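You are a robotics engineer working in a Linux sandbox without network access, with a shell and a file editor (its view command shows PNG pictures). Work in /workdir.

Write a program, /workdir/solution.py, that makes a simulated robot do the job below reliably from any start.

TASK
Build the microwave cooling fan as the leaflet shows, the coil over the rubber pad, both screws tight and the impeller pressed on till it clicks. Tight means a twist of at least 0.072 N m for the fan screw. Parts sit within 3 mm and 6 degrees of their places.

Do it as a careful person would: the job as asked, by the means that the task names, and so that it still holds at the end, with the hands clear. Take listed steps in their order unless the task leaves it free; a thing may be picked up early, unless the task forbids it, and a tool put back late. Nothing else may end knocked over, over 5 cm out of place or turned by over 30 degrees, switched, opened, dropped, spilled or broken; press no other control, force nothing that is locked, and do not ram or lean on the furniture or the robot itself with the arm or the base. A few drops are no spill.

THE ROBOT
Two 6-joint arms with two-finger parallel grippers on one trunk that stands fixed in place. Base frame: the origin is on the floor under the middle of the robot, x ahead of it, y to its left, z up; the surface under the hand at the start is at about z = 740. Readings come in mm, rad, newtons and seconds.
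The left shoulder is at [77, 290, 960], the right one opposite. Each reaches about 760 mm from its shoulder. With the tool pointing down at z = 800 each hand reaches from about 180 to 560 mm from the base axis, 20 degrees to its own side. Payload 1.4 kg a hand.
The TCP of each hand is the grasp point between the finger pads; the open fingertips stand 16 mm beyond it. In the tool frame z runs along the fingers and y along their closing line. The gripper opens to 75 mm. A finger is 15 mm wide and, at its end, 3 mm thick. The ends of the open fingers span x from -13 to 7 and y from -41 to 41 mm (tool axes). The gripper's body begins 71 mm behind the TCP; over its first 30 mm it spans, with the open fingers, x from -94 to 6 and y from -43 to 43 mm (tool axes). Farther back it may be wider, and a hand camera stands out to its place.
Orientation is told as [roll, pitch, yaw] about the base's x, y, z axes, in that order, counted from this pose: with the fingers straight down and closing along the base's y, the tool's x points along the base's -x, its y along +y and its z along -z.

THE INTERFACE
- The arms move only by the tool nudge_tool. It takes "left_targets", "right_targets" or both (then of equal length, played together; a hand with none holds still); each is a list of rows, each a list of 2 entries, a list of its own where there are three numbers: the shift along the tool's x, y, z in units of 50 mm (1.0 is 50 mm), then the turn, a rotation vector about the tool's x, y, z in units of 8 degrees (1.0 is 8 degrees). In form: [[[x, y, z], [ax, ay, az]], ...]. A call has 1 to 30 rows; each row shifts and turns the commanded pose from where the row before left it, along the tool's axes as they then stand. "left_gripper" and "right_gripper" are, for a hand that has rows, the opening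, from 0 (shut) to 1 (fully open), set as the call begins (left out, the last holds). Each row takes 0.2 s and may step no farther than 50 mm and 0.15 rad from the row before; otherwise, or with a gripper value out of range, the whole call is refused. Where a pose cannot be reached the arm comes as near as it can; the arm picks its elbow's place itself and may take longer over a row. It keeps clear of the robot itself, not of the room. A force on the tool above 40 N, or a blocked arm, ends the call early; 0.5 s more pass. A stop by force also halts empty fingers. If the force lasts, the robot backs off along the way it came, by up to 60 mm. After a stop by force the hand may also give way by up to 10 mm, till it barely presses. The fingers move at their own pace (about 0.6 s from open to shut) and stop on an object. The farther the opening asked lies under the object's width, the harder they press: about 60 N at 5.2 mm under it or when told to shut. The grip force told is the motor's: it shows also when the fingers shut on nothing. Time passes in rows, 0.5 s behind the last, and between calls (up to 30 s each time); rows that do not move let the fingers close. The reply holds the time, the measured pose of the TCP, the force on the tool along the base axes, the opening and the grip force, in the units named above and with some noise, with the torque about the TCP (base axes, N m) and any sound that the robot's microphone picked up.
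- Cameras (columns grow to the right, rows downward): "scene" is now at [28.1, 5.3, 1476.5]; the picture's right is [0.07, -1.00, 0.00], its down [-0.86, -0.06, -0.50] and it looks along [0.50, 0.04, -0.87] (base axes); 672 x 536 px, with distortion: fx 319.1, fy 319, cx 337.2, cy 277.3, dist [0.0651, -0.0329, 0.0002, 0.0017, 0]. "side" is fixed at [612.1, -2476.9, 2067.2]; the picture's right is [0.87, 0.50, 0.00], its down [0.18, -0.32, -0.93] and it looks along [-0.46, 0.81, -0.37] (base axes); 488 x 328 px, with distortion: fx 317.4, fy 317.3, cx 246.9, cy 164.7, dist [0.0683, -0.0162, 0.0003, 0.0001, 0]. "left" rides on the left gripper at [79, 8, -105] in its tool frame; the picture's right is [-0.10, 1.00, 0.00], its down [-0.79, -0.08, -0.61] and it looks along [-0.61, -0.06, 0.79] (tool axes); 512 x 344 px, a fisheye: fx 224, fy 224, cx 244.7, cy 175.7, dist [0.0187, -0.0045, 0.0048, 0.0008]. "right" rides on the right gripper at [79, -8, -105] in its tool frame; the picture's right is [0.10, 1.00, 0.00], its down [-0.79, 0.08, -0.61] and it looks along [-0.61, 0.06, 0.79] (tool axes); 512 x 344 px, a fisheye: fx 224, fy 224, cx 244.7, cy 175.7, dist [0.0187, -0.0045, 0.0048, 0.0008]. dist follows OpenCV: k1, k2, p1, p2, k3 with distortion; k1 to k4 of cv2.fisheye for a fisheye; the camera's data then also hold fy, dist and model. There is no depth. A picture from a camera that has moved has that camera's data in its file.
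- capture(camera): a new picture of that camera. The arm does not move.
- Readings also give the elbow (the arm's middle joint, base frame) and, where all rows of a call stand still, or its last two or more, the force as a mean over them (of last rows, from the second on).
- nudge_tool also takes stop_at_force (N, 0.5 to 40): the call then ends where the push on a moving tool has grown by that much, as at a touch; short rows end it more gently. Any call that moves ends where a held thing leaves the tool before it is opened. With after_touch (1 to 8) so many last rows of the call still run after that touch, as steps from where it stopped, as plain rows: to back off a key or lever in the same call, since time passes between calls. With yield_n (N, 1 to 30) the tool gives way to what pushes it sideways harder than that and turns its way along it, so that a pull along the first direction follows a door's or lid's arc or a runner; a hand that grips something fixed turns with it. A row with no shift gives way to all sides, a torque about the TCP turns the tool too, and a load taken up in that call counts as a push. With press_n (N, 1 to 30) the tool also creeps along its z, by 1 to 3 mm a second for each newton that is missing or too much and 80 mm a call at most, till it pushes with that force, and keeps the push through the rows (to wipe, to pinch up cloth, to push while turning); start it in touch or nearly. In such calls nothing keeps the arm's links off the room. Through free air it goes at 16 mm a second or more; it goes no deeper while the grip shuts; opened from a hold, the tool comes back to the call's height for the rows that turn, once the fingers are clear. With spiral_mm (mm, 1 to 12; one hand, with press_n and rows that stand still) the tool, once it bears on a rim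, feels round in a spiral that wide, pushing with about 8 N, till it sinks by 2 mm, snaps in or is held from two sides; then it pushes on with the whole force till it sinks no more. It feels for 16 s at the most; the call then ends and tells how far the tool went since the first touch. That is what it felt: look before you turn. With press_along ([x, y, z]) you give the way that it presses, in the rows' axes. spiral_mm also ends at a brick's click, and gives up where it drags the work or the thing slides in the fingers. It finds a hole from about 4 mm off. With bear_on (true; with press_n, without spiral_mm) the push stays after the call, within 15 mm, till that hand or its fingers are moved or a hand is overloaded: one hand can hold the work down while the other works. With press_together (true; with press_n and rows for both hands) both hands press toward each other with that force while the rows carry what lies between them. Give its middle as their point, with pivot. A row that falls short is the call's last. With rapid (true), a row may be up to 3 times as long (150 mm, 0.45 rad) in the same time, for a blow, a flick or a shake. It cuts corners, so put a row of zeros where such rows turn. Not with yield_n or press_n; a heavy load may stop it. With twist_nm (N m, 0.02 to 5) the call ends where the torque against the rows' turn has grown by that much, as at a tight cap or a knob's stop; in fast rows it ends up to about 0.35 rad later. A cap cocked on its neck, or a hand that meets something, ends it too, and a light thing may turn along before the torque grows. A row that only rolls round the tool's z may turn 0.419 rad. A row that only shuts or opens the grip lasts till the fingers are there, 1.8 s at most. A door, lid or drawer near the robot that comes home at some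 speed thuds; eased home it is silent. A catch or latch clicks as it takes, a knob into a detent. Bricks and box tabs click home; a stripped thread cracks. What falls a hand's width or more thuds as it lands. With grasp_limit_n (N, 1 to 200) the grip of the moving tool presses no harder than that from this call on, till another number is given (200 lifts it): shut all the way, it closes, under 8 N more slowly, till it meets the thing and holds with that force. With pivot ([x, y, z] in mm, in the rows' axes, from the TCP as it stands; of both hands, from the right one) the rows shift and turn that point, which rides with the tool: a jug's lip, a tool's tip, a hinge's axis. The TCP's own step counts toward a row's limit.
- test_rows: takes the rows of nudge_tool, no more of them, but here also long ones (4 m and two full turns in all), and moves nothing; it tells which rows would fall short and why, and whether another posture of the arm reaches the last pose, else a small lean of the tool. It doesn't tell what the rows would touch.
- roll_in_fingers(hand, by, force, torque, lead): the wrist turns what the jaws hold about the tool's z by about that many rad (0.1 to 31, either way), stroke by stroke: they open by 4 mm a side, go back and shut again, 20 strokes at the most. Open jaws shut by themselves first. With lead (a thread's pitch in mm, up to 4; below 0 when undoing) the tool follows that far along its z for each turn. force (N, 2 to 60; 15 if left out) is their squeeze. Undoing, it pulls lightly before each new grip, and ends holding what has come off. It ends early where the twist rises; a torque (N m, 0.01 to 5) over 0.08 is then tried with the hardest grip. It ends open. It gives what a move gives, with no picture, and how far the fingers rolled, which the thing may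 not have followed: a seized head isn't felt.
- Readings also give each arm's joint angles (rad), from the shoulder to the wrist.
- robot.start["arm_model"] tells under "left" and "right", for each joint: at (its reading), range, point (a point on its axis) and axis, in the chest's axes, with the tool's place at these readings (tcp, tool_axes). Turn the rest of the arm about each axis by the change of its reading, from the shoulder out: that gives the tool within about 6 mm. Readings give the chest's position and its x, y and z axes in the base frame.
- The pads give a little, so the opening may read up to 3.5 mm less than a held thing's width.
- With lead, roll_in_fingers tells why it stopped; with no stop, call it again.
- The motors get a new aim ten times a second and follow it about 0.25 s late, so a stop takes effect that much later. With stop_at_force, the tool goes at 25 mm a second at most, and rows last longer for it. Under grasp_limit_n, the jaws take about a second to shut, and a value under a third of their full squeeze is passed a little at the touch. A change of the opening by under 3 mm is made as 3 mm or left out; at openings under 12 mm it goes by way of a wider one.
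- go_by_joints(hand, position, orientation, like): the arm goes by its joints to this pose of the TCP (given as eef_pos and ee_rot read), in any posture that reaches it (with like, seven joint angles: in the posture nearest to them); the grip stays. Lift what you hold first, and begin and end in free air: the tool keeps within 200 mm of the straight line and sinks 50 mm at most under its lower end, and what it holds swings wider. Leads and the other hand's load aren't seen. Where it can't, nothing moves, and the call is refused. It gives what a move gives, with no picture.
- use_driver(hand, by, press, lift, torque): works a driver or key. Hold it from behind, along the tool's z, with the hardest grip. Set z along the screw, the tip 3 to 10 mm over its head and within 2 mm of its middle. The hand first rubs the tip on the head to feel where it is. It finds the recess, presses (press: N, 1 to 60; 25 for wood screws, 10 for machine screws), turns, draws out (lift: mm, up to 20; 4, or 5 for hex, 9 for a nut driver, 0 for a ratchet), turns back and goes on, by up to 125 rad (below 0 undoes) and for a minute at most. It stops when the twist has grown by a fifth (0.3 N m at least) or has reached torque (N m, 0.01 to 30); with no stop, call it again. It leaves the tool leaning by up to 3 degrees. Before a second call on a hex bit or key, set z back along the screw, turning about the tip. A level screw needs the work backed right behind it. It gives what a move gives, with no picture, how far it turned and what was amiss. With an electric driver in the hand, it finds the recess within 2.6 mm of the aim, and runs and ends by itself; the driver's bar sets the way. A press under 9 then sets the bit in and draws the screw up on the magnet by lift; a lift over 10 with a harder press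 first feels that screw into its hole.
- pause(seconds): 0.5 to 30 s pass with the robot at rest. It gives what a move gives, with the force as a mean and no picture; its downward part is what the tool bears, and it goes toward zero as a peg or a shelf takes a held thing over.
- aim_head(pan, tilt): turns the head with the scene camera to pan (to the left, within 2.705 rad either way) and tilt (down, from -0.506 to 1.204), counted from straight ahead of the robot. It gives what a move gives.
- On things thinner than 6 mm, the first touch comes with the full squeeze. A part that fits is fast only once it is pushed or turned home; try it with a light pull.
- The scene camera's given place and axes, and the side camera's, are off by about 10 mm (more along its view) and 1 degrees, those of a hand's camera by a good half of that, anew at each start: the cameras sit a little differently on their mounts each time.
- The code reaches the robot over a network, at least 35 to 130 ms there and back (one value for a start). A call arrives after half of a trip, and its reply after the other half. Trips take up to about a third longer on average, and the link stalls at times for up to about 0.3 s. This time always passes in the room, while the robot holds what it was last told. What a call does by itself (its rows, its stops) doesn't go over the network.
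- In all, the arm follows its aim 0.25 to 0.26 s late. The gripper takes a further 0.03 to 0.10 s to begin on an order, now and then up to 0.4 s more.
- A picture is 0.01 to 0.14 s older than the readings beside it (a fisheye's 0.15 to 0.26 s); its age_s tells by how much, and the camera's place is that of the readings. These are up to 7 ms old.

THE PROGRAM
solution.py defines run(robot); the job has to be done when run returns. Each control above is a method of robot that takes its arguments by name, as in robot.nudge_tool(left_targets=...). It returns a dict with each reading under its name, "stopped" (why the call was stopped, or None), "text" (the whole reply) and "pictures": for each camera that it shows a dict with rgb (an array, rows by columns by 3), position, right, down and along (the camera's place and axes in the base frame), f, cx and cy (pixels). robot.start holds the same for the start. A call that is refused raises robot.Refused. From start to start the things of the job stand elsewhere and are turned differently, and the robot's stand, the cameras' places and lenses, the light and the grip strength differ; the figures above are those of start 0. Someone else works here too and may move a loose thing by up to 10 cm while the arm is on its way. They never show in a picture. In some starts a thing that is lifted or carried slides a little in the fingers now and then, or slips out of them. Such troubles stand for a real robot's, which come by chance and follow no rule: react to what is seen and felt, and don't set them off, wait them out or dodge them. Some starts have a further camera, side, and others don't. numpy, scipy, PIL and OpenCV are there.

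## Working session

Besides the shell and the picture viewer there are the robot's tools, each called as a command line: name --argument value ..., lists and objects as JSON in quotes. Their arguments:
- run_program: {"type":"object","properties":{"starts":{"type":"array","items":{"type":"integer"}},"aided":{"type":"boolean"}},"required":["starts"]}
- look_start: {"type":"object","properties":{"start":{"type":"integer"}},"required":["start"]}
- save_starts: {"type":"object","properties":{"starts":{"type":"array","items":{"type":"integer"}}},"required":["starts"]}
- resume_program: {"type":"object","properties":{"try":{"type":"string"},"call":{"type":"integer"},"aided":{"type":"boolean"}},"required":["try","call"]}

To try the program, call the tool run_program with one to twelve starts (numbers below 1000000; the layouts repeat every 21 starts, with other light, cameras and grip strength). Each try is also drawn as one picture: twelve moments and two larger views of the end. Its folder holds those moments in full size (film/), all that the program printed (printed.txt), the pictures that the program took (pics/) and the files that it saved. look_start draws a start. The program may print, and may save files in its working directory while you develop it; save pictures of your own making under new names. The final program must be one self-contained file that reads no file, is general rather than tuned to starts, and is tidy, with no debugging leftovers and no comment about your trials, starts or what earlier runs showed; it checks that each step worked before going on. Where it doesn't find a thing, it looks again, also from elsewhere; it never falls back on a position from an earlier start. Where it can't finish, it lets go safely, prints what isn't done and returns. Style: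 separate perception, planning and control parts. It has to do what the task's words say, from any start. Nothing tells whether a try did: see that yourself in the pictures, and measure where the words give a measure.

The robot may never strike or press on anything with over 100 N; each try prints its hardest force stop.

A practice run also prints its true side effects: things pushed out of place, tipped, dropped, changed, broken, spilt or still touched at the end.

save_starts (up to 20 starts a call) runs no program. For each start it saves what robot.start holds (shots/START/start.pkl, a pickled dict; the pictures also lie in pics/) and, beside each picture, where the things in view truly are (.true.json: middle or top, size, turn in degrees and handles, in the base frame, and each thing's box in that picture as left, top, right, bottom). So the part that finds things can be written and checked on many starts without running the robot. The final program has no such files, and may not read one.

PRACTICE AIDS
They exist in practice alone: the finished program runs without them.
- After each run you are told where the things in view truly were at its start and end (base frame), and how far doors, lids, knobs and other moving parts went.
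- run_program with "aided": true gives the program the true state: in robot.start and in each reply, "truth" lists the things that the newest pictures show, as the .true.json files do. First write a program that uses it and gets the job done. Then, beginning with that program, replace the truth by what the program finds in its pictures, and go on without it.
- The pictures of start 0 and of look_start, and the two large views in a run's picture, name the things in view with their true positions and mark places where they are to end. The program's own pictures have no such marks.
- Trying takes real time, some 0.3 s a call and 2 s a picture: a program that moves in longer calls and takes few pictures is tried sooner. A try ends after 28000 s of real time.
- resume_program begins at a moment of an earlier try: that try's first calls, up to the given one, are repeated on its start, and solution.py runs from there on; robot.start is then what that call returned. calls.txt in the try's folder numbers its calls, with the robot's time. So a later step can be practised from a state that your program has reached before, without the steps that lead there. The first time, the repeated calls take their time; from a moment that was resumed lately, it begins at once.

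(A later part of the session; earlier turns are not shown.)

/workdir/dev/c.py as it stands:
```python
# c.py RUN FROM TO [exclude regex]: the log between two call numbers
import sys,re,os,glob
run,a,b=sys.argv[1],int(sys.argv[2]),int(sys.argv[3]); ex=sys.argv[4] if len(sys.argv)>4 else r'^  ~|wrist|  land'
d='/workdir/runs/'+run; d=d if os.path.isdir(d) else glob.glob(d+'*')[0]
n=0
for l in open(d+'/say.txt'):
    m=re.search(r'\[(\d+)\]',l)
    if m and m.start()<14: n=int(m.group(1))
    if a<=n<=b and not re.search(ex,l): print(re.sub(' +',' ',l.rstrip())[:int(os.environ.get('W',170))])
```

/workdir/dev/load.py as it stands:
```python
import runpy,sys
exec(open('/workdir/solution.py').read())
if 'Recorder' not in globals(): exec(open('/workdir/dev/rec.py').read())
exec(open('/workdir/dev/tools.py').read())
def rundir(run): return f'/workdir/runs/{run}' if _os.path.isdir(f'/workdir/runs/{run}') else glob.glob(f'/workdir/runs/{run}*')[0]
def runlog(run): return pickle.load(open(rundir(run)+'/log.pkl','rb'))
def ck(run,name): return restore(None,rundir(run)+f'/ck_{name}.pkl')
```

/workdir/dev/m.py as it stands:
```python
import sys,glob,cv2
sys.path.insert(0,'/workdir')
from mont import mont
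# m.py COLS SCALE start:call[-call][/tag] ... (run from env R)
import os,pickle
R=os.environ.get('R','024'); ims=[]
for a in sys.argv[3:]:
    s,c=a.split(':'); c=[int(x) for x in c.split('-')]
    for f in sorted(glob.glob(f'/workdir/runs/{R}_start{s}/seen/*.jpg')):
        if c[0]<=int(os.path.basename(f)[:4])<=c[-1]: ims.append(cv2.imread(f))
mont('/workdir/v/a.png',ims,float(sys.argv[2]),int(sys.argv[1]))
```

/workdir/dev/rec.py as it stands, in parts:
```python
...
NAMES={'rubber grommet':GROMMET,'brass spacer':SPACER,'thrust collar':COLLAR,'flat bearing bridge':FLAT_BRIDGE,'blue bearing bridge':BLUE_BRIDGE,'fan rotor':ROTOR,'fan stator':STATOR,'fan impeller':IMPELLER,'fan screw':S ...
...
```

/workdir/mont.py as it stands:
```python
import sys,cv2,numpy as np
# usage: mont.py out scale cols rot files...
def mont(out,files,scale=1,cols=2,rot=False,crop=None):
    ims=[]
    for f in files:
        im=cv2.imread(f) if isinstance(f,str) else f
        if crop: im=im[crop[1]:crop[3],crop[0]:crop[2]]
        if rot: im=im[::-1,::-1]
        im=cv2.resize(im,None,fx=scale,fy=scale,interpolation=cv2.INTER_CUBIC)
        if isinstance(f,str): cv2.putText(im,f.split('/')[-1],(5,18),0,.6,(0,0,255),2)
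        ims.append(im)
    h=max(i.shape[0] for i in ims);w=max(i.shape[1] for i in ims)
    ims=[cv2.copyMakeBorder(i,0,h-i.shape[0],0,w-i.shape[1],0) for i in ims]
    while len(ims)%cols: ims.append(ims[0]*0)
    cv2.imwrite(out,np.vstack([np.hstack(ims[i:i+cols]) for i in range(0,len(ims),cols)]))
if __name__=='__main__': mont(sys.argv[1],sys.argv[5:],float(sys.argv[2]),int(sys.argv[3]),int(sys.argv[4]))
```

```bash
cd /workdir && W=150 python dev/c.py 027_start306 299 420 'wrist|  land|~.*(base|built)' | head -90
```

```text
 truth: base [545.0, 31.0, 776.0] 90.0 0 grommet(-23 -2 17 y-122 t0) spacer(-23 -2 35 y20 t0) spacer(22 -2 35 y-101 t0) grommet(22 -2 17 y36 t0) space
CHECKPOINT 9 call 299 t 520.3 cpu 36
[299] PLAN blue bridge right relay blue bridge cost 3.0 [ 556.88 -272.63 745.75] tilt 0.20 0.20 J6 -0.5 -0.3 bend 0.81 1.42 grip 18
 ~ [302] resight blue bridge q0.80 n191 d [ 2. -0.9 -0.5] [ 0 2 -36] colour 0.62
 ~ [304] resight blue bridge q0.71 n191 d [-0. -0.1 -0.1] [ 1 2 -2] colour 0.55
 [307] contact above -0.7
 ~ [307] resight blue bridge q0.70 n190 d [-0. -0.2 -0.1] [ 3 1 -3] colour 0.45
 [307] in hand error [-0.19 -1.22 0.1 ]
 [308] closed 17.4 50.9 N [ 1.13 0. 18.4 ]
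 [309] lifted 17.4 50.5 N
 ~ [311] held blue bridge q0.68 n143 d [-0.6 -0.2 -1.2] [ -2 -15 -7] [ 0.56 -0.18 17.17]
[315] PLAN blue bridge left cost 2.1 [416.83 -86.67 746. ] tilt 0.50 0.50 J6 0.0 -0.5 bend 1.21 0.85 grip 61
 ~ [318] resight blue bridge q0.05 n177 d [4.8 8.6 0.5] [ 0 0 113] colour 0.00
 ~ [318] resight blue bridge q0.08 n183 d [ 23.4 -23.3 -0.2] [ 0 0 -221] colour 0.02
[318] TROUBLE the blue bridge is not where it was
 truth: base [545.0, 31.0, 776.0] 90.0 0 grommet(-23 -2 17 y-122 t0) grommet(22 -2 17 y36 t0) spacer(-23 -3 63 y94 t0) spacer(22 -2 63 y-112 t0) bridg
[326] PLAN blue bridge right relay blue bridge cost 3.0 [ 468.32 -125.16 746.15] tilt 0.10 0.10 J6 -0.3 -1.3 bend 1.06 1.35 grip 18
 ~ [330] resight blue bridge q0.80 n191 d [-0. 0.7 -0.3] [ -1 3 -12] colour 0.58
 ~ [332] resight blue bridge q0.68 n191 d [ 0.3 0.4 -0. ] [ 0 4 -1] colour 0.65
 [335] contact above -0.0
 ~ [335] resight blue bridge q0.65 n190 d [-0.1 0.4 -0.2] [ 4 -2 -1] colour 0.50
 [335] in hand error [ 0.5 -0.26 0.37]
 [336] closed 17.4 51.2 N [ 1.07 0. 17.82]
 [337] lifted 17.4 50.9 N
 ~ [339] held blue bridge q0.69 n144 d [-0.1 -0.1 -0.1] [-1 1 -5] [ 1.01 -0.07 17.72]
[343] PLAN blue bridge left cost 2.2 [416.94 -87.74 746. ] tilt 0.50 0.50 J6 -1.1 -0.5 bend 0.82 0.85 grip 61
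 ~ [346] resight blue bridge q0.67 n178 d [ 2.7 -2.6 0.3] [-5 4 9] colour 0.62
 ~ [348] resight blue bridge q0.68 n177 d [-0.1 -0.3 0.4] [2 2 5] colour 0.65
 [351] contact above 1.9
 ~ [351] resight blue bridge q0.69 n177 d [ 1.4 -0.6 -1.2] [-5 2 -3] colour 0.63
 [351] in hand error [ 4.2 0.25 -2.3 ]
 [357] contact above -0.2
 ~ [357] resight blue bridge q0.71 n176 d [ 2. 0.5 -1.2] [-1 5 -7] colour 0.64
 [357] in hand error [0.3 0.7 1.1]
 [358] closed 60.5 50.6 N [ 3.9 0. 19.68]
 [359] lifted 60.5 50.4 N
 ~ [361] held blue bridge q0.68 n162 d [-0.8 0. -1.3] [ 0 12 0] [ 3.08 0.03 18.35]
 [361] look: off entry [-3.29 -5.5 24.64] turn [-2. 16. -4.] open 60.5
 ~ [363] held blue bridge q0.67 n162 d [-0. 0.1 -0. ] [ 1 6 -2] [ 3.08 0.09 18.35]
 [363] look: off entry [-1.77 1.02 1.27] turn [-5. 6. 6.] open 60.5
 [365] trim miss 0.14 probe 0.0
 [366] dip depth 11.0 [1.43 2.22]
 ~ [367] held blue bridge q0.66 n162 d [ 0. -0. 0.] [0 1 0] [ 3.09 0.09 18.35]
 [367] look: off entry [ 1.19 2.52 -10.94] turn [ 13. -18. 1.] open 60.5
 ~ [369] held blue bridge q0.61 n162 d [ 0. 0. -0.] [ 0 4 -1] [ 3.09 0.09 18.32]
 [369] look: off entry [1.04 0.6 6.28] turn [4. 3. 2.] open 60.5
 [372] trim miss 3.75 probe 0.0
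 ~ [380] held blue bridge q0.69 n162 d [-0. 0. 0.] [0 0 1] [ 3.08 0.14 18.34]
 [380] look: off entry [-2.61 -1.74 23.07] turn [-19. 1. 0.] open 60.5
 [383] trim miss 2.20 probe 0.0
 ~ [391] held blue bridge q0.58 n163 d [ 0. 0. -0.] [0 5 0] [ 3.09 0.16 18.32]
 [391] look: off entry [ 0.62 -7.48 12.99] turn [-41. 30. 8.] open 60.5
 [394] trim miss 4.55 probe 0.0
 [395] dip depth -2.0 [-3.87 -7.3 ]
 [396] rub depth -1.9 [-2.7 -8.88]
 ~ [397] held blue bridge q0.53 n162 d [ 0. -0.1 -0. ] [ 0 0 -1] [ 3.09 0.1 18.3 ]
 [397] look: off entry [-2.56 -9.76 1.24] turn [-18. 16. 1.] open 60.5
 ~ [405] held blue bridge q0.62 n162 d [0.1 0. 0.2] [ 0 -12 1] [ 3.15 0.12 18.47]
 [405] look: off entry [-1.04 -7.36 17.13] turn [-80. 54. 15.] open 60.5
 [408] trim miss 3.00 probe 0.0
 ~ [416] held blue bridge q0.57 n162 d [-0.1 0. -0.1] [-1 5 -1] [ 3.08 0.13 18.33]
 [416] look: off entry [-2.75 -7.07 12.14] turn [-39. 28. 8.] open 60.5
 [419] trim miss 4.35 probe 0.0
```

```bash
cd /workdir && W=190 python dev/c.py 027_start306 364 396 '~.*(held)' | head -50; grep -h "truth: base" runs/027_start306/say.txt | tail -3 | cut -c1-400
```

```text
 wrist [364] left [ 0. -11. 0.] short [ 0. -3.3 -0. ] lead [ 7. 23. -5.] creep [ 1.5 -0.3 0.3] rest [ 1. 2. -7.]
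 wrist [365] left [0. 0. 9.] short [-0. 0. 1.5] lead [ 7. -0. 13.] creep [-1.2 0.5 -1.2] rest [-0. 3. -7.]
 [365] trim miss 0.14 probe 0.0
 [366] dip depth 11.0 [1.43 2.22]
 ~ [367] base q0.58 n167 d [ 0.5 0.1 -0.6] [7 4 3]
 ~ [367] built rotor q0.46 n47 d [-0. 0.3 -0. ] [0 0 0] colour 0.44
 [367] look: off entry [ 1.19 2.52 -10.94] turn [ 13. -18. 1.] open 60.5
 land [368] [-2.05 0.45 1.44] bend 0.87
 ~ [369] base q0.62 n141 d [-0.6 -1.2 -0.5] [ 6 3 -4]
 [369] look: off entry [1.04 0.6 6.28] turn [4. 3. 2.] open 60.5
 wrist [370] left [-11. 3. 0.] short [-11.1 1.3 -0. ] lead [33. 22. -5.] creep [ 0.7 -0.2 -0. ] rest [ 1. 2. -6.]
 wrist [371] left [-11. 4. 0.] short [-9.5 2.8 0. ] lead [30. 23. -5.] creep [ 0.9 -0.2 0.6] rest [ 0. 2. -6.]
 wrist [372] left [-10. 6. 0.] short [-9.5 3.8 -0. ] lead [28. 23. -5.] creep [-3.4 0.6 6.6] rest [-0. 3. -6.]
 [372] trim miss 3.75 probe 0.0
 land [374] [-1.96 2.91 -2.48] bend 0.90
 land [376] [-0.19 0.48 9.43] bend 0.87
 land [378] [ 1.73 -0.51 12.69] bend 0.85
 ~ [380] base q0.54 n141 d [ 0.7 1.4 -0.2] [7 5 2]
 [380] look: off entry [-2.61 -1.74 23.07] turn [-19. 1. 0.] open 60.5
 wrist [381] left [-11. -5. 0.] short [-8.2 0.9 0. ] lead [25. 24. -5.] creep [ 0.1 -0.5 1.8] rest [ 3. 2. -13.]
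 wrist [382] left [-11. 0. 0.] short [-10.7 -0. -0. ] lead [23. 2. -5.] creep [ 0.7 0.2 -1.4] rest [ 3. 2. -15.]
 wrist [383] left [-9. 0. -4.] short [-8.9 0. -3.8] lead [20. 2. 13.] creep [-0.6 -0.2 -0. ] rest [ 2. 2. -13.]
 [383] trim miss 2.20 probe 0.0
 land [385] [ 6.05 -4.14 23.45] bend 0.85
 land [387] [ 4.83 1.45 -1.19] bend 0.92
 land [389] [ 5.3 -0.39 3.91] bend 0.93
 ~ [391] base q0.47 n142 d [-0.2 -1. -0.8] [ 8 5 -1]
 [391] look: off entry [ 0.62 -7.48 12.99] turn [-41. 30. 8.] open 60.5
 wrist [392] left [14. 26. 0.] short [19.1 8.5 -0. ] lead [19. 27. -6.] creep [ 0.4 -0.7 0.6] rest [ 3. 2. -13.]
 wrist [393] left [19. 9. 0.] short [17.8 6.2 0. ] lead [22. 29. -6.] creep [-0.9 1. -2.2] rest [ 2. 3. -14.]
 wrist [394] left [20. 6. 0.] short [20. 5. -0.] lead [25. 31. -6.] creep [ 0.4 -0.3 0.1] rest [ 3. 2. -12.]
 [394] trim miss 4.55 probe 0.0
 [395] dip depth -2.0 [-3.87 -7.3 ]
 [396] rub depth -1.9 [-2.7 -8.88]
   truth: base [544.0, 31.0, 776.0] 90.0 0 grommet(-23 -3 17 y-123 t0) spacer(-23 -2 63 y93 t0) spacer(22 -2 63 y-112 t0) bridge(0 -3 26 y-180 t0) rotor(0 -3 58 y5 t0) stator(0 13 49 y0 t0)
   truth: base [544.0, 31.0, 776.0] 90.0 0 grommet(22 -3 17 y37 t0) spacer(-23 -2 63 y93 t0) spacer(22 -2 63 y-112 t0) bridge(0 -3 26 y-180 t0) rotor(0 -3 58 y5 t0) stator(0 13 49 y0 t0)
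   truth: base [544.0, 31.0, 776.0] 90.0 0 grommet(22 -3 17 y37 t0) spacer(-23 -2 63 y93 t0) spacer(22 -2 63 y-112 t0) bridge(0 -3 26 y-180 t0) rotor(0 -3 58 y5 t0) stator(0 13 49 y0 t0)
```

```bash
cd /workdir && rm -f v/a.png && R=027 python dev/m.py 5 0.8 306:367-369 306:380 306:391 306:397
```

```text
(no output)
```

View /workdir/v/a.png

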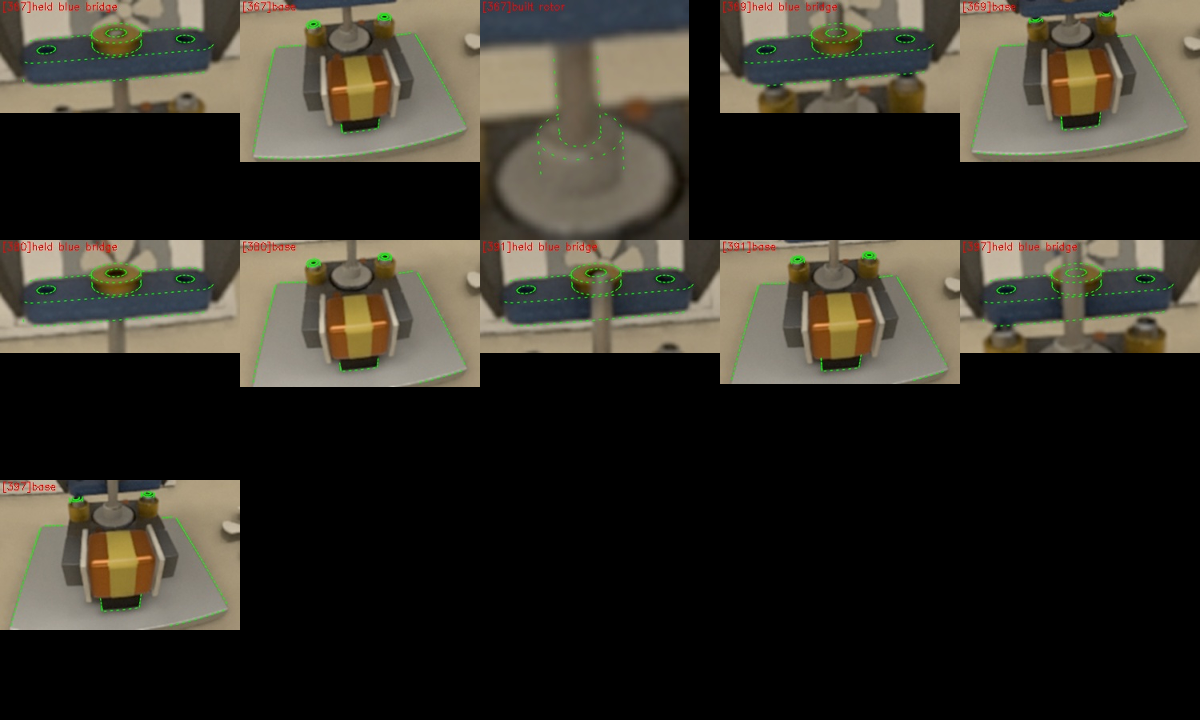

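```bash
cd /workdir && for s in 294 296 297 300 304 308 310 312 313 314; do echo == $s; awk '/CHECKPOINT 9 /{f=1} /CHECKPOINT 10 /{f=0} f' runs/027_start$s/say.txt | awk '/look: off/{g=1} g' | grep -v "~\|wrist\|truth" | sed 's/  */ /g; s/look: off entry/L/; s/open.*//; s/bend.*//' | cut -c1-60 | tr '\n' ';' | cut -c1-900; echo; done
```

```text
== 294
 [380] L [ 1.7 0.18 25.9 ] turn [-21. -24. 8.] ; land [381] [ 0.76 -1.8 1.31] ; [382] L [ 0.38 -0.53 6.13] turn [-20. -9. 1.] ; [385] trim miss 0.49 probe 0.0; [386] dip depth 8.3 [-0.09 2.75]; [387] L [-0.96 2.9 -8.91] turn [ 12. 3. -14.] ; land [388] [-0.91 -0.39 0.19] ; [389] L [ 0.87 -0.67 5.61] turn [-10. -3. 2.] ; [391] trim miss 0.37 probe 0.0; [392] dip depth 0.0 [0.68 0.66]; [393] rub depth 0.4 [1.74 0.75]; [394] L [ 0.72 0.4 -0.95] turn [ 12. -10. -7.] ; [395] seat [0.86 0.17 2.96] [0.3, -0.4, 4.2]; [397] seat [1.02 0.17 3.07] [1.7, 0.9, 7.8]; [399] seat [1.26 0.34 2.64] [-0.4, -0.6, 7.8]; [401] seat [1.41 0.23 2.36] [-0.1, -0.1, 9.5]; [405] L [ 0.28 0.33 -1.55] turn [ 4. -29. -2.] ; [405] let go at [0.28 0.33 2.45];

== 296
 [414] L [ 1.76 2.09 17.39] turn [-3. 4. -4.] ; land [415] [-0.27 -0.25 -0.21] ; [416] L [ 0.67 -0.33 4.13] turn [-1. -0. 1.] ; [417] trim miss 0.39 probe 0.0; [418] dip depth 12.4 [-1.25 2.54]; [419] L [ -1.04 1.78 -11.88] turn [33. 26. 8.] ; land [420] [-1.16 0.15 -3.54] ; land [422] [-0.23 0.34 2.39] ; [423] L [0.95 0.01 6.37] turn [-14. -7. -4.] ; [426] trim miss 0.84 probe 0.0; [427] dip depth 4.6 [-0.14 -0.64]; [428] L [-0.3 -0.09 -3.28] turn [-8. 8. 19.] ; [429] seat [-0.64 0.37 0.93] [-2.9, -0.6, 2.5]; [429] let go at [-0.64 0.37 0.93];

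== 297
 [309] L [-0.59 1.09 24. ] turn [ 5. -1. 4.] ; land [310] [-0.25 2.33 -3. ] ; land [312] [ 0.1 -1.35 3.34] ; [313] L [2.65 0.41 7.56] turn [ 7. -12. 4.] ; [314] trim miss 0.24 probe 0.0; [315] dip depth 9.3 [-1.12 -2.73]; [316] L [ 0.34 -3.12 -9.21] turn [-13. 26. -1.] ; land [317] [-1.27 0.59 -0.8 ] ; [318] L [-0.02 0.7 3.21] turn [-1. -0. 1.] ; [321] trim miss 0.71 probe 0.0; [322] dip depth 3.6 [0.59 0.38]; [323] L [ 0.01 0.2 -3.11] turn [ 3. -9. -21.] ; [324] seat [0.21 0.76 1.02] [-2.8, 0.9, 3.2]; [324] let go at [0.21 0.76 1.02];

== 300
 [352] L [ 0.34 0.76 21.69] turn [ 6. 1. 14.] ; land [353] [-0.38 -0.89 -0.79] ; [354] L [ 1.26 -1.57 4.02] turn [-1. -6. -1.] ; [357] trim miss 0.29 probe 0.0; [358] dip depth -2.8 [ 1.06 -0.03]; [359] rub depth -3.3 [ 5.45 -1.18]; [360] L [ 5.43 -2.47 1.93] turn [ -0. -16. 6.] ; land [362] [-0.71 -0.55 -2.04] ; [363] L [1.05 1.03 3.09] turn [ -3. -11. 0.] ; [364] trim miss 0.37 probe 0.0; [365] dip depth 9.9 [-2.2 0.26]; [366] L [ -1.93 -0.23 -10.23] turn [-2. 22. -6.] ; land [367] [-0.08 1.15 -1.79] ; [368] L [1.15 1.37 2.7 ] turn [-14. -6. 4.] ; [370] trim miss 0.40 probe 0.0; [371] dip depth 4.5 [0.77 0.24]; [372] L [ 0.72 0.51 -4.51] turn [-24. 28. -1.] ; [373] seat [1.05 1.41 0.83] [-1.4, 0.3, 3.0]; [373] let go at [1.05 1.41 0.83];

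== 304
 [393] L [ 1.29 2.08 23.95] turn [10. 8. -7.] ; land [394] [ 0.34 -1.14 0.43] ; [395] L [ 0.6 -0.16 9.27] turn [25. 25. -1.] ; [398] trim miss 0.58 probe 0.0; [399] dip depth -3.2 [-0.67 0.87]; [400] rub depth -3.5 [1.1 2.6]; [401] L [2.03 2.38 3.7 ] turn [33. 11. 22.] ; land [403] [-0.17 -1. -1.22] ; [404] L [0.14 1.01 3.66] turn [ 5. 6. -4.] ; [405] trim miss 0.31 probe 0.0; [406] dip depth 11.1 [ 1.75 -2.35]; [407] L [ 0.64 -2.15 -13.79] turn [-33. -17. -2.] ; land [408] [-1.24 -0.7 -1.98] ; [409] L [-0.38 1.12 3.82] turn [ 0. -13. -1.] ; [410] trim miss 0.24 probe 0.0; [411] dip depth 3.5 [-0.09 0.51]; [412] L [ 0.16 -0.51 -4.04] turn [-2. -9. -5.] ; [413] seat [ 0.21 -0.17 0.24] [-1.4, -0.6, 4.4]; [413] let go at [ 0.21 -0.17 0.24];

== 308
 [333] L [ 0.33 0.94 23.17] turn [ 5. -28. 0.] ; land [334] [3.33 2.22 4.32] ; land [336] [-1.9 -2.03 -4.19] ; land [338] [-1.75 -0.58 -1.82] ; [339] L [-0.66 0.56 3.34] turn [ 3. -7. -6.] ; [342] trim miss 0.12 probe 0.0; [343] dip depth -2.8 [0.79 0.04]; [344] rub depth -2.6 [ 3.43 -1.62]; [345] L [ 3.46 -2.33 2.42] turn [-18. -18. 3.] ; land [347] [-0.03 0.16 0.52] ; [348] L [1.44 0.34 5.8 ] turn [ 1. -9. -3.] ; [348] trim miss 0.20 probe 0.0; [349] dip depth 12.1 [-2.71 -0.31]; [350] L [ -2.03 -0.85 -13.1 ] turn [-5. 25. -6.] ; land [351] [-0.85 -1.24 -1.6 ] ; [352] L [ 0.55 -0.66 3.96] turn [ -1. -15. -1.] ; [355] trim miss 0.54 probe 0.0; [356] dip depth 2.7 [-0.2 -0.37]; [357] L [-0.38 -0.04 -2.83] turn [ -1. -1. -16.] ; [358] seat [-0.2 0.5 1.07] [-3.5, -1.1, 3.6]; [358] let go at [-0.2 0.5 1.07];

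== 310
 [371] L [-5.92 3.49 22.67] turn [24. 13. -5.] ; land [372] [ 0.09 1.23 -0.78] ; [373] L [ 4.67 -3.86 4.37] turn [-11. 15. 11.] ; [376] trim miss 1.45 probe 0.0; [377] dip depth -3.2 [ 0.11 -2.09]; [378] rub depth -3.5 [-2.78 -3.2 ]; [379] L [-5.14 -2.35 3.55] turn [ 5. 52. -5.] ; land [381] [ 0.55 -0.2 -0.09] ; [382] L [-1.39 -0.57 4.85] turn [-14. 10. 2.] ; [383] trim miss 0.42 probe 0.0; [384] dip depth -2.5 [-0.74 -0.71]; [385] rub depth -2.9 [-4.02 -1.45]; [386] L [-4.56 -0.83 3.11] turn [-13. 17. -4.] ; land [388] [-0.78 0.08 -0.55] ; [389] L [ 2.69 -3.49 3.65] turn [0. 7. 5.] ; [392] trim miss 0.36 probe 1.3; [393] dip depth -1.1 [ 0.2 -1.72]; [394] rub depth -1.8 [-2.64 -2.84]; [395] L [-4.66 -0.66 2.2 ] turn [10. 33. 3.] ; land [397] [ 0.42 -0.69 -2.2 ] ; [398] L [-0.27 -0.79 2.07] turn [ 1. 8. -0.] ; [400] trim miss 0.23 probe -1.3; [401] dip depth 8.3 [1.41 3.16]; [402] L [ 1.

== 312
 [323] L [ 4.66 1.39 22.87] turn [ -3. -12. 6.] ; land [324] [-0.38 -0.9 0.72] ; [325] L [-2.73 -1.79 6.11] turn [ 2. 12. 5.] ; [328] trim miss 0.68 probe 0.0; [329] dip depth -2.8 [-2. 1.05]; [330] rub depth -3.2 [-6.08 3.99]; [331] L [-5.06 5.06 2.43] turn [28. 13. -3.] ; land [333] [1.63 0.8 0.18] ; [334] L [-1.82 2.28 6.26] turn [ 1. 16. -1.] ; [337] trim miss 0.53 probe 0.0; [338] dip depth -2.3 [-0.8 1.02]; [339] rub depth -2.7 [-5.52 4.37]; [340] L [-5.58 2.89 1.92] turn [-1. 30. -3.] ; land [342] [-1.29 -0.06 -2.13] ; [343] L [-2.09 -1.1 3.25] turn [8. 8. 4.] ; [345] trim miss 0.34 probe 1.3; [346] dip depth 9.3 [ 0.42 -1.4 ]; [347] L [ 0.26 -0.6 -9.72] turn [ 1. -20. 9.] ; land [348] [-0.14 0.65 -1.71] ; [349] L [-1.2 0.87 2.87] turn [-3. 8. -5.] ; [352] trim miss 0.14 probe 0.0; [353] dip depth 4.2 [-1.22 0.37]; [354] L [-0.86 0.14 -4.41] turn [-8. 1. 2.] ; [355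] seat [-0.15 1.

== 313
 [321] L [ 1.82 3.31 22.41] turn [14. 14. 7.] ; land [322] [-0.79 -0.01 1.44] ; [323] L [-0. 0.06 6.4 ] turn [ 4. 10. 2.] ; [326] trim miss 0.93 probe 0.0; [327] dip depth 10.8 [2.3 2.57]; [328] L [ 2.29 2.32 -10.6 ] turn [ 30. -14. 29.] ; land [329] [-1.21 -0.78 -2.35] ; [330] L [0.42 0.79 1.81] turn [ 6. -1. 2.] ; [333] trim miss 1.18 probe 0.0; [334] dip depth 1.8 [0.04 1.05]; [335] L [ 0.03 0.93 -1.04] turn [ 7. 1. 31.] ; [336] seat [-0.24 0.04 1.51] [0.0, 0.3, 5.8]; [336] let go at [-0.24 0.04 1.51];

== 314
 [449] L [-3.16 -3.99 22.79] turn [ 2. -2. 2.] ; land [450] [-0.17 -0.93 1.9 ] ; [451] L [ 0.61 -0.52 6.28] turn [ 4. -7. -4.] ; [453] trim miss 0.48 probe 0.0; [454] dip depth 13.3 [-2.63 -1.92]; [455] L [ -1.15 -2.5 -13.88] turn [-13. 30. -21.] ; land [456] [ 0.04 -2.26 -3.95] ; land [458] [ 0.36 -0.74 3.69] ; [459] L [1.1 1.08 8.36] turn [ 2. -1. -1.] ; [462] trim miss 0.49 probe 0.0; [463] dip depth 3.8 [-0.24 0.67]; [464] L [-0.14 -0.65 -3.39] turn [ -2. 11. -12.] ; [465] seat [-0.14 -0.07 1.11] [-5.6, -4.2, 3.2]; [465] let go at [-0.14 -0.07 1.11];
```

```bash
cd /workdir && W=170 python dev/c.py 027_start306 583 690 'wrist|  land|~.*(base|built)' | head -60; grep -o "truth: base.*" runs/027_start306/say.txt | tail -1 | cut -c1-50; python - <<'E'
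exec(open('/workdir/dev/load.py').read())
st,log=runlog('027_start306')
last=None
for i,(n,k,r) in enumerate(log):
    if 560<i<700:
        for t in r.get('truth') or []:
            if t['name']=='blue bearing bridge':
                s=(t['centre'],t['yaw'],t['tilt'])
                if s!=last: print(i+1,n,s); last=s
E
```

```text
 [583] trim miss 1.98 probe 0.0
 [584] dip depth -0.2 [-2.04 -6.78]
 [585] rub depth -0.7 [-1.73 -8.15]
 ~ [586] held blue bridge q0.54 n162 d [ 0. -0. -0.] [ 1 3 -1] [ 2.52 0.03 19.13]
 [586] look: off entry [-0.31 -7.72 0.63] turn [-14. 19. 9.] open 60.5
[587] TROUBLE the blue bridge does not go onto the base
 truth: base [544.0, 31.0, 776.0] 90.0 0 grommet(-23 -3 17 y-123 t0) spacer(-23 -3 35 y20 t0) spacer(-23 -2 63 y93 t0) spacer(22 -2 63 y-112 t0) bridge(0 -3 26 y-180 t0) 
 ~ [591] held blue bridge q0.70 n162 d [-0. 0. 0.1] [ 0 -11 1] [ 2.04 0.01 19.93]
[595] PLAN blue bridge right relay blue bridge cost 3.1 [302.57 -4.36 746. ] tilt 0.10 0.10 J6 1.2 -0.2 bend 1.48 1.10 grip 18
 ~ [598] resight blue bridge q0.45 n190 d [-7.3 9.9 0.4] [ 2 0 72] colour 0.58
 ~ [600] resight blue bridge q0.75 n190 d [-5.5 2.7 0.5] [ 1 3 11] colour 0.69
 [603] contact above 1.1
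 ~ [603] resight blue bridge q0.74 n190 d [ 0.2 0.1 -0.8] [ 1 -1 1] colour 0.64
 [603] in hand error [ 0.51 -1.04 0.43]
 [604] closed 17.4 51.0 N [-0.18 0. 17.78]
 [605] lifted 17.4 51.0 N
 ~ [607] held blue bridge q0.72 n142 d [-0.1 -0.1 0.1] [ 1 5 -3] [-0.23 -0.11 17.87]
[611] PLAN blue bridge left cost 2.2 [328.37 -17.33 746. ] tilt 0.50 0.50 J6 -1.6 -1.9 bend 1.56 0.82 grip 18
 ~ [614] resight blue bridge q0.68 n167 d [ 1.2 -3.4 -2.4] [-1 2 12] colour 0.34
 ~ [621] resight blue bridge q0.58 n125 d [-4. -3.9 0.3] [-4 -5 21] colour 0.62
 [624] in hand error [-10.79 -14.94 8.72]
 [634] in hand error [ -9.63 -25.16 4.07]
 [644] in hand error [ -4.31 -16.18 2.85]
[645] TROUBLE the fingers do not come down round the blue bridge
 truth: base [544.0, 31.0, 776.0] 90.0 0 grommet(-23 -3 17 y-123 t0) spacer(-23 -3 35 y20 t0) spacer(-23 -2 63 y93 t0) spacer(22 -2 63 y-112 t0) bridge(0 -3 26 y-180 t0) 
[648] PLAN blue bridge left cost 2.4 [325.37 -24.61 746. ] tilt 0.50 0.50 J6 0.9 -1.9 bend 0.73 0.82 grip 18
 ~ [651] resight blue bridge q0.06 n132 d [-1. -9.6 -0.2] [0 0 1] colour 0.00
 ~ [651] resight blue bridge q0.39 n80 d [ 14.4 -21.2 0.1] [ 0 0 -307] colour 0.49
[651] PLAN blue bridge left cost 2.6 [339.81 -45.85 746. ] tilt 0.50 0.50 J6 -1.3 -1.9 bend 1.13 0.82 grip 18
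 ~ [653] resight blue bridge q0.66 n174 d [ 3.2 -2. -1.8] [ -1 0 145] colour 0.48
 ~ [657] resight blue bridge q0.15 n187 d [ 4.2 -3.8 -0.7] [ -1 0 -101] colour 0.40
 [660] in hand error [ -4.24 -14.26 0.74]
 [669] in hand error [ -6.01 -13.52 3.8 ]
 [678] in hand error [ -3.06 -12.34 2.23]
[679] TROUBLE the fingers do not come down round the blue bridge
 truth: base [544.0, 31.0, 776.0] 90.0 0 grommet(-23 -3 17 y-123 t0) spacer(-23 -3 35 y20 t0) spacer(-23 -2 63 y93 t0) spacer(22 -2 63 y-112 t0) bridge(0 -3 26 y-180 t0) 
[682] PLAN blue bridge left cost 2.5 [342.73 -47.86 746. ] tilt 0.50 0.50 J6 1.1 -1.9 bend 0.65 0.82 grip 18
 ~ [685] resight blue bridge q0.17 n187 d [-8.8 0.3 -0.5] [ 0 0 -54] colour 0.25
 ~ [685] resight blue bridge q0.26 n187 d [-15.9 3.7 0.4] [ 0 -1 31] colour 0.39
[685] TROUBLE the blue bridge is not where it was
 truth: base [544.0, 31.0, 776.0] 90.0 0 grommet(-23 -3 17 y-123 t0) spacer(-23 -3 35 y20 t0) spacer(-23 -2 63 y93 t0) spacer(22 -2 63 y-112 t0) bridge(0 -3 26 y-180 t0) 
truth: base [544.0, 31.0, 776.0] 90.0 0 grommet(22
562 nudge_tool ([553.0, 28.0, 840.0], 91.0, 4)
563 nudge_tool ([554.0, 29.0, 825.0], 90.0, 4)
564 nudge_tool ([554.0, 29.0, 832.0], 90.0, 4)
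565 nudge_tool ([554.0, 28.0, 826.0], 90.0, 5)
566 nudge_tool ([554.0, 28.0, 827.0], 90.0, 5)
567 nudge_tool ([554.0, 28.0, 827.0], 90.0, 6)
568 nudge_tool ([554.0, 29.0, 828.0], 90.0, 6)
570 nudge_tool ([554.0, 29.0, 825.0], 91.0, 6)
571 nudge_tool ([554.0, 29.0, 825.0], 90.0, 6)
572 nudge_tool ([554.0, 29.0, 824.0], 90.0, 6)
573 nudge_tool ([554.0, 29.0, 829.0], 90.0, 6)
574 nudge_tool ([554.0, 29.0, 825.0], 90.0, 4)
575 nudge_tool ([554.0, 29.0, 829.0], 90.0, 4)
576 nudge_tool ([554.0, 29.0, 825.0], 91.0, 5)
577 nudge_tool ([554.0, 29.0, 828.0], 91.0, 5)
578 nudge_tool ([554.0, 29.0, 829.0], 91.0, 5)
579 nudge_tool ([554.0, 29.0, 832.0], 91.0, 5)
581 nudge_tool ([553.0, 29.0, 832.0], 90.0, 5)
582 nudge_tool ([553.0, 29.0, 836.0], 90.0, 4)
584 nudge_tool ([555.0, 29.0, 819.0], 90.0, 4)
585 nudge_tool ([555.0, 30.0, 818.0], 90.0, 4)
587 nudge_tool ([554.0, 30.0, 823.0], 90.0, 3)
589 nudge_tool ([537.0, 33.0, 852.0], 90.0, 2)
590 nudge_tool ([317.0, -2.0, 759.0], -31.0, 5)
592 nudge_tool ([311.0, 1.0, 750.0], -31.0, 7)
594 nudge_tool ([310.0, 2.0, 746.0], -31.0, 0)
595 nudge_tool ([298.0, 7.0, 746.0], -25.0, 0)
604 nudge_tool ([297.0, 5.0, 746.0], -26.0, 0)
605 nudge_tool ([298.0, 6.0, 771.0], -26.0, 0)
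606 nudge_tool ([338.0, -17.0, 767.0], 60.0, 1)
608 nudge_tool ([336.0, -17.0, 746.0], 60.0, 1)
609 nudge_tool ([336.0, -17.0, 746.0], 60.0, 0)
615 nudge_tool ([337.0, -17.0, 746.0], 60.0, 0)
616 nudge_tool ([332.0, -13.0, 748.0], 60.0, 12)
617 nudge_tool ([334.0, -16.0, 746.0], 60.0, 0)
618 nudge_tool ([328.0, -12.0, 747.0], 61.0, 8)
619 nudge_tool ([337.0, -23.0, 746.0], 61.0, 0)
620 nudge_tool ([331.0, -21.0, 748.0], 62.0, 15)
622 nudge_tool ([334.0, -21.0, 746.0], 62.0, 1)
623 nudge_tool ([334.0, -21.0, 746.0], 62.0, 0)
624 nudge_tool ([333.0, -21.0, 746.0], 62.0, 0)
625 nudge_tool ([332.0, -21.0, 746.0], 62.0, 0)
626 nudge_tool ([334.0, -21.0, 747.0], 62.0, 7)
627 nudge_tool ([330.0, -18.0, 748.0], 63.0, 14)
628 nudge_tool ([336.0, -25.0, 746.0], 62.0, 0)
629 nudge_tool ([330.0, -23.0, 747.0], 63.0, 9)
630 nudge_tool ([334.0, -27.0, 746.0], 63.0, 0)
631 nudge_tool ([328.0, -24.0, 747.0], 64.0, 9)
632 nudge_tool ([328.0, -23.0, 746.0], 64.0, 0)
633 nudge_tool ([327.0, -23.0, 746.0], 64.0, 0)
635 nudge_tool ([325.0, -21.0, 746.0], 64.0, 0)
637 nudge_tool ([324.0, -21.0, 746.0], 64.0, 0)
638 nudge_tool ([343.0, -39.0, 746.0], 61.0, 0)
642 nudge_tool ([349.0, -43.0, 746.0], 54.0, 0)
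643 nudge_tool ([351.0, -44.0, 746.0], 52.0, 0)
654 nudge_tool ([351.0, -45.0, 746.0], 53.0, 0)
655 nudge_tool ([348.0, -44.0, 746.0], 52.0, 0)
656 nudge_tool ([358.0, -53.0, 749.0], 53.0, 90)
657 capture ([357.0, -52.0, 749.0], 53.0, 90)
658 nudge_tool ([356.0, -52.0, 749.0], 53.0, 90)
659 nudge_tool ([336.0, -41.0, 749.0], 58.0, 90)
662 nudge_tool ([334.0, -39.0, 749.0], 58.0, 90)
666 nudge_tool ([335.0, -41.0, 749.0], 52.0, 90)
```

```bash
cd /workdir && W=230 python dev/c.py 027_start306 611 626 '~.*(base|built)' | head -30;  W=230 python dev/c.py 027_start306 651 661 '~.*(base|built)' | head -20; python - <<'E'
exec(open('/workdir/dev/load.py').read())
st,log=runlog('027_start306')
for i in list(range(611,622))+list(range(651,658)):
    n,k,r=log[i]
    print(i+1,n,r.get('left_eef_pos'),r.get('left_ee_rot'),r.get('left_joint angles'),r.get('left_gripper_width'),r.get('left_ft_force'), r.get('right_eef_pos'))
E
```

```text
[611] PLAN blue bridge left cost 2.2 [328.37 -17.33 746. ] tilt 0.50 0.50 J6 -1.6 -1.9 bend 1.56 0.82 grip 18
 ~ [614] resight blue bridge q0.68 n167 d [ 1.2 -3.4 -2.4] [-1 2 12] colour 0.34
 land [615] [-16.98 9.27 5.79] bend 1.55
 land [617] [-21.69 10.13 6.16] bend 1.54
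 land [619] [-18.67 3.03 6. ] bend 1.51
 ~ [621] resight blue bridge q0.58 n125 d [-4. -3.9 0.3] [-4 -5 21] colour 0.62
 wrist [622] left [-153. -36. 24.] short [-99.1 -38.6 1.1] lead [195. 91. 11.] creep [0.1 0.7 1.1] rest [-16. 3. 13.]
 wrist [623] left [-97. -32. 0.] short [-92.4 -36.8 -0. ] lead [192. 88. -6.] creep [ 0. 0.5 -1.1] rest [-16. 2. 12.]
 wrist [624] left [-91. -37. 0.] short [-94.4 -35.2 0. ] lead [189. 85. -6.] creep [-1. -0.7 0.7] rest [-16. 1. 13.]
 [624] in hand error [-10.79 -14.94 8.72]
 land [626] [-15.88 7.33 6.84] bend 1.59
 ~ [651] resight blue bridge q0.06 n132 d [-1. -9.6 -0.2] [0 0 1] colour 0.00
 ~ [651] resight blue bridge q0.39 n80 d [ 14.4 -21.2 0.1] [ 0 0 -307] colour 0.49
[651] PLAN blue bridge left cost 2.6 [339.81 -45.85 746. ] tilt 0.50 0.50 J6 -1.3 -1.9 bend 1.13 0.82 grip 18
 ~ [653] resight blue bridge q0.66 n174 d [ 3.2 -2. -1.8] [ -1 0 145] colour 0.48
 land [654] [-17.97 8.06 6.97] bend 1.27
 land [656] [-3.92 -0.35 -0.95] bend 1.23
 ~ [657] resight blue bridge q0.15 n187 d [ 4.2 -3.8 -0.7] [ -1 0 -101] colour 0.40
 wrist [658] left [ 0. -20. -36.] short [ -0. -30.6 -0.4] lead [124. 58. 9.] creep [-0.8 -0.3 5. ] rest [-8. -1. 10.]
 wrist [659] left [-25. -33. 28.] short [-72. -27.2 3. ] lead [152. 55. 9.] creep [-0.7 0.4 -0.5] rest [-7. -1. 5.]
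 wrist [660] left [-76. -29. 18.] short [-71.8 -22. 2. ] lead [149. 52. 9.] creep [-0. 0.2 -0.2] rest [-7. -1. 5.]
 [660] in hand error [ -4.24 -14.26 0.74]
612 nudge_tool [250.5, 461.0, 947.0] [-0.009, 0.047, 0.412] [-0.658, 0.129, 0.0, 1.827, 1.234, 1.573, -0.244] 75.0 [0.3, 1.3, 0.0] [259.9, -475.4, 948.5]
613 nudge_tool [318.8, -13.6, 791.3] [-0.005, 0.522, 0.974] [0.578, 0.749, 0.0, 1.78, 0.618, 1.049, 1.552] 40.0 [1.5, -0.5, 0.2] [259.9, -475.4, 948.4]
614 capture None None None None None None
615 nudge_tool [315.9, -15.2, 771.0] [0.003, 0.536, 0.988] [0.583, 0.801, 0.0, 1.794, 0.552, 1.035, 1.567] 39.7 [1.9, 2.2, 6.1] [259.9, -475.4, 948.4]
616 nudge_tool [306.0, -10.0, 774.4] [0.066, 0.541, 1.017] [0.581, 0.794, 0.0, 1.794, 0.613, 1.028, 1.566] 40.0 [2.7, 0.0, -0.7] [259.9, -475.4, 948.4]
617 nudge_tool [311.8, -14.6, 771.0] [0.047, 0.543, 1.016] [0.583, 0.812, 0.0, 1.78, 0.59, 1.028, 1.576] 39.7 [-0.9, 2.8, 5.8] [259.9, -475.3, 948.4]
618 nudge_tool [302.9, -9.5, 774.4] [0.108, 0.548, 1.045] [0.583, 0.806, 0.0, 1.78, 0.646, 1.019, 1.573] 40.0 [4.1, -0.7, 0.4] [259.9, -475.3, 948.4]
619 nudge_tool [315.0, -21.3, 770.7] [0.038, 0.557, 1.005] [0.59, 0.831, 0.0, 1.751, 0.59, 1.014, 1.576] 39.7 [0.1, 4.3, 7.0] [259.8, -475.3, 948.4]
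620 nudge_tool [305.8, -17.1, 774.9] [0.098, 0.567, 1.037] [0.59, 0.824, 0.0, 1.751, 0.648, 1.002, 1.574] 40.0 [-0.3, 0.9, -0.1] [259.8, -475.3, 948.4]
621 capture None None None None None None
622 nudge_tool [313.9, -22.3, 773.9] [0.016, 0.569, 0.972] [0.59, 0.826, 0.0, 1.752, 0.588, 1.002, 1.552] 40.0 [0.2, 1.2, 3.0] [259.8, -475.3, 948.4]
652 nudge_tool [334.3, -41.1, 787.7] [-0.026, 0.52, 0.7] [0.62, 0.965, 0.0, 1.37, 0.918, 1.061, 1.299] 40.0 [-1.1, 1.3, 0.5] [259.8, -475.2, 948.5]
653 capture None None None None None None
654 nudge_tool [330.0, -43.6, 771.9] [-0.01, 0.534, 0.837] [0.621, 0.935, 0.0, 1.511, 0.747, 1.038, 1.449] 39.7 [1.6, 0.2, 3.5] [259.8, -475.2, 948.5]
655 nudge_tool [323.2, -39.1, 774.9] [0.033, 0.541, 0.858] [0.621, 0.932, 0.0, 1.513, 0.789, 1.035, 1.445] 40.0 [3.3, -0.5, -0.3] [259.8, -475.2, 948.5]
656 nudge_tool [343.7, -51.3, 764.4] [-0.056, 0.522, 0.824] [0.62, 0.97, 0.0, 1.47, 0.709, 1.045, 1.457] 40.0 [2.2, -2.2, 0.6] [259.8, -475.3, 948.5]
657 capture None None None None None None
658 nudge_tool [340.1, -51.0, 765.1] [-0.014, 0.537, 0.876] [0.621, 0.97, 0.0, 1.475, 0.724, 1.035, 1.492] 40.0 [1.4, -0.7, -0.1] [259.8, -475.3, 948.5]
```

```bash
cd /workdir && cat > dev/k1.py <<'E'
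exec(open('/workdir/dev/load.py').read())
import sys
for run in sys.argv[1:]:
    st,log=runlog(run)
    last={}
    for i,(n,k,r) in enumerate(log):
        for t in r.get('truth') or []:
            if t['name'] not in NAMES:
                s=np.r_[t['centre'],t['yaw'],t['tilt']]; key=(t['name'],tuple(t.get('size',[])))
                if key in last and np.abs(s-last[key]).max()>2.5: print(run,i+1,n,key,last[key],'->',s)
                if key not in last or np.abs(s-last[key]).max()>2.5: last[key]=s
E
python dev/k1.py 027_start308 | head -30; python - <<'E'
exec(open('/workdir/dev/load.py').read())
np.set_printoptions(precision=0)
for s in (294,296,297,300,304,306,308,310,312,313,314):
    c=ck(f'027_start{s}','end')
    for a in c.arms: print(s,a.side[0],a.slack.state[:12]*1e3,a.trim_lead[3:]*1e3,a.slack.rest[:3]*1e3)
E
```

```text
027_start308 288 nudge_tool ('rotor block', (48.0, 48.0, 19.0)) [552.  40. 749. -90.   0.] -> [ 518.   41.  749. -130.    0.]
294 l [ 1. -3. -7.  4.  2.  0. 11. 25. 21. 21. 24. 16.] [ 1. -1. -2.] [-3.  6. -9.]
294 r [ -1.   3. -15.   5.   1.  -3.  10.  27.  22.  26.  20.  18.] [1. 6. 1.] [  0.  13. -11.]
296 l [ 5. -6. -9.  1.  1.  0. 11. 26. 20. 21. 17. 19.] [ 0.  2. -2.] [ 3. -0.  2.]
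296 r [ -2. -18.  19.  -7.  -9.  -4.  15.  28.  14.  22.  23.  16.] [-55.   2.  -2.] [-6.  8. 10.]
297 l [-3. -3. -3. -1. -3. -1. 12. 29. 16. 25. 20. 16.] [ 1. -1. -0.] [ 0.  2. -1.]
297 r [-1.  2. -8.  3.  2. -5. 10. 27. 17. 23. 20. 16.] [ 3.  6. -1.] [-4.  3. -0.]
300 l [  5.   0. -14.  11.   5.   6.  12.  29.  21.  23.  22.  15.] [11. 27.  3.] [-3. -2.  4.]
300 r [-5. -8.  6. -7.  3. -5. 14. 27. 15. 23. 22. 18.] [-0.  3. -0.] [0. 2. 3.]
304 l [ -1.   0. -10.   4.   2.  -3.  10.  29.  16.  26.  23.  18.] [3. 2. 3.] [ 2. 15. -2.]
304 r [ 4.  1. -8.  4. -0. -3. 13. 28. 17. 25. 21. 15.] [ 1. -0.  1.] [-2.  1.  1.]
306 l [ -1. -10.   9.  -7.   2.  -3.  13.  30.  19.  28.  23.  18.] [73. 11.  3.] [-1. -1.  1.]
306 r [ 0. -8.  2. -2.  1.  0. 13. 29. 17. 19. 22. 19.] [2. 2. 1.] [ 1.  1. -1.]
308 l [ 2. -5.  3. -7.  1. -1. 12. 25. 20. 26. 22. 18.] [10.  2.  3.] [-0.  3. -6.]
308 r [ -0.  -0. -10.  -1.   3.   1.  12.  30.  20.  22.  21.  17.] [8. 6. 2.] [6. 6. 2.]
310 l [ 5.  0. -9. 10. -2.  9. 12. 27. 20. 25. 20. 17.] [22.  1.  6.] [  3.   6. -16.]
310 r [-2. -4.  6. -3. -2. -2. 12. 26. 15. 23. 20. 16.] [13.  1.  1.] [-4.  3. -0.]
312 l [-0. -7.  1. -5.  0.  3. 13. 29. 21. 20. 22. 16.] [26. 11.  4.] [-0.  3.  9.]
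312 r [-1. -4. -3.  0.  1.  0. 12. 28. 17. 26. 18. 17.] [25.  3. -0.] [-0.  1.  1.]
313 l [-1.  1. -7.  4.  2. -1. 13. 27. 15. 23. 22. 14.] [5. 5. 2.] [ 3.  3. -3.]
313 r [  1. -12.  13. -14.   1.  -3.  13.  29.  16.  26.  22.  14.] [-29.   2.  -3.] [ 1. 12. 16.]
314 l [ 5. -7.  1. -4.  3.  2. 14. 29. 17. 21. 24. 19.] [-1.  7.  7.] [0. 5. 2.]
314 r [-0. -5. -3.  3.  0.  0. 12. 28. 15. 27. 18. 16.] [-27.   5.   5.] [-1.  3. -6.]
```

```bash
cd /workdir && W=200 python dev/c.py 027_start308 275 300 '~.*(base|built)|wrist' | head -30; python - <<'E'
exec(open('/workdir/dev/load.py').read())
st,log=runlog('027_start308')
for i in list(range(276,292)):
    n,k,r=log[i]
    print(i+1,n,'L',r.get('left_eef_pos'),'R',r.get('right_eef_pos'),r.get('right_ee_rot'), [ (t['centre'],t['yaw']) for t in r.get('truth') or [] if t['name']=='rotor block'])
E
cat runs/027_start308/printed.txt | head -5; grep -i "someone\|moved" runs/027_start308/calls.txt | head
```

```text
 truth: base [547.0, -111.0, 776.0] 10.0 0 grommet(-23 -3 17 y-142 t0) spacer(-23 -3 63 y-126 t0) spacer(-22 -3 35 y-62 t0) grommet(23 -3 17 y-118 t0) spacer(23 -3 35 y120 t0) bridge(-1 -3 26 y-180 t0
CHECKPOINT 8 call 275 t 480.8 cpu 38
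[275] PLAN spacer left relay spacer cost 3.3 [652.88 34.17 745.53] tilt 0.70 0.70 J6 0.0 0.5 bend 0.48 1.67 grip 14
 ~ [278] resight spacer q0.59 n74 d [ 2.5 -0.1 -0.1] [0 0 0] colour 0.74
 land [279] [ 1.08 -0.62 4.65] bend 0.45
 land [281] [ 0.05 0.07 -4.26] bend 0.43
 ~ [282] resight spacer q0.41 n74 d [-1.8 1.5 -0.2] [0 0 0] colour 0.65
 [285] contact above -0.0
 ~ [285] resight spacer q0.45 n74 d [ 1.2 -1.7 -0.1] [0 0 0] colour 0.72
 [285] in hand error [-0.82 -0.85 0.79]
 [286] closed 12.3 52.8 N [ 4.05 0. 18.64]
 [287] lifted 12.3 52.7 N
 ~ [289] held spacer q0.57 n42 d [-0.6 -0. -0.7] [0 0 0] [ 3.47 -0.01 17.95]
[293] PLAN spacer right cost 1.6 [373.45 -68.96 745.12] tilt 0.50 0.50 J6 -0.9 0.2 bend 1.79 0.95 grip 14
 ~ [296] resight spacer q0.63 n75 d [ 0.6 1.8 -0.1] [0 0 0] colour 0.77
 land [297] [-2.32 -1.4 -1.24] bend 1.79
 ~ [298] resight spacer q0.59 n75 d [ 0.3 -0. 0. ] [0 0 0] colour 0.71
277 nudge_tool L [638.3, 48.1, 785.0] R [252.1, -463.3, 950.6] [0.003, 0.038, -0.515] [([552.0, 40.0, 749.0], -90.0)]
278 capture L None R None None [([552.0, 40.0, 749.0], -90.0)]
279 nudge_tool L [641.8, 46.5, 760.1] R [252.1, -463.3, 950.6] [0.003, 0.038, -0.515] [([552.0, 40.0, 749.0], -90.0)]
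280 nudge_tool L [639.9, 47.5, 762.0] R [252.2, -463.3, 950.6] [0.003, 0.038, -0.515] [([552.0, 40.0, 749.0], -90.0)]
281 nudge_tool L [640.6, 47.3, 751.6] R [252.2, -463.3, 950.7] [0.003, 0.038, -0.515] [([552.0, 40.0, 749.0], -90.0)]
282 capture L None R None None [([552.0, 40.0, 749.0], -90.0)]
283 nudge_tool L [637.0, 49.1, 750.1] R [252.1, -463.3, 951.0] [0.003, 0.038, -0.515] [([552.0, 40.0, 749.0], -90.0)]
284 nudge_tool L [636.2, 49.7, 749.4] R [252.1, -463.3, 951.0] [0.003, 0.038, -0.515] [([552.0, 40.0, 749.0], -90.0)]
285 capture L None R None None [([552.0, 40.0, 749.0], -90.0)]
286 nudge_tool L [636.5, 49.5, 749.3] R [252.1, -463.3, 951.0] [0.003, 0.038, -0.515] [([552.0, 40.0, 749.0], -90.0)]
287 nudge_tool L [636.4, 49.5, 775.3] R [252.2, -463.3, 951.0] [0.004, 0.037, -0.515] [([552.0, 40.0, 749.0], -90.0)]
288 nudge_tool L [363.3, -45.1, 768.1] R [252.3, -463.4, 951.1] [0.004, 0.037, -0.515] [([518.0, 41.0, 749.0], -130.0)]
289 capture L None R None None [([518.0, 41.0, 749.0], -130.0)]
290 nudge_tool L [365.5, -46.6, 749.4] R [252.3, -463.4, 951.1] [0.004, 0.037, -0.515] [([518.0, 41.0, 749.0], -130.0)]
291 nudge_tool L [366.3, -46.8, 749.7] R [252.3, -463.4, 951.1] [0.004, 0.037, -0.515] [([518.0, 41.0, 749.0], -130.0)]
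292 nudge_tool L [366.4, -46.8, 749.9] R [252.3, -463.4, 951.1] [0.004, 0.037, -0.515] [([518.0, 41.0, 749.0], -130.0)]
Trouble: the screw has passed beside its hole.
Trouble: the fingers have missed the screw's head.
Trouble: the fingers have missed the screw's head.
Trouble: the right hand has lost its hold.
Trouble: the fingers have missed the screw's head.
```

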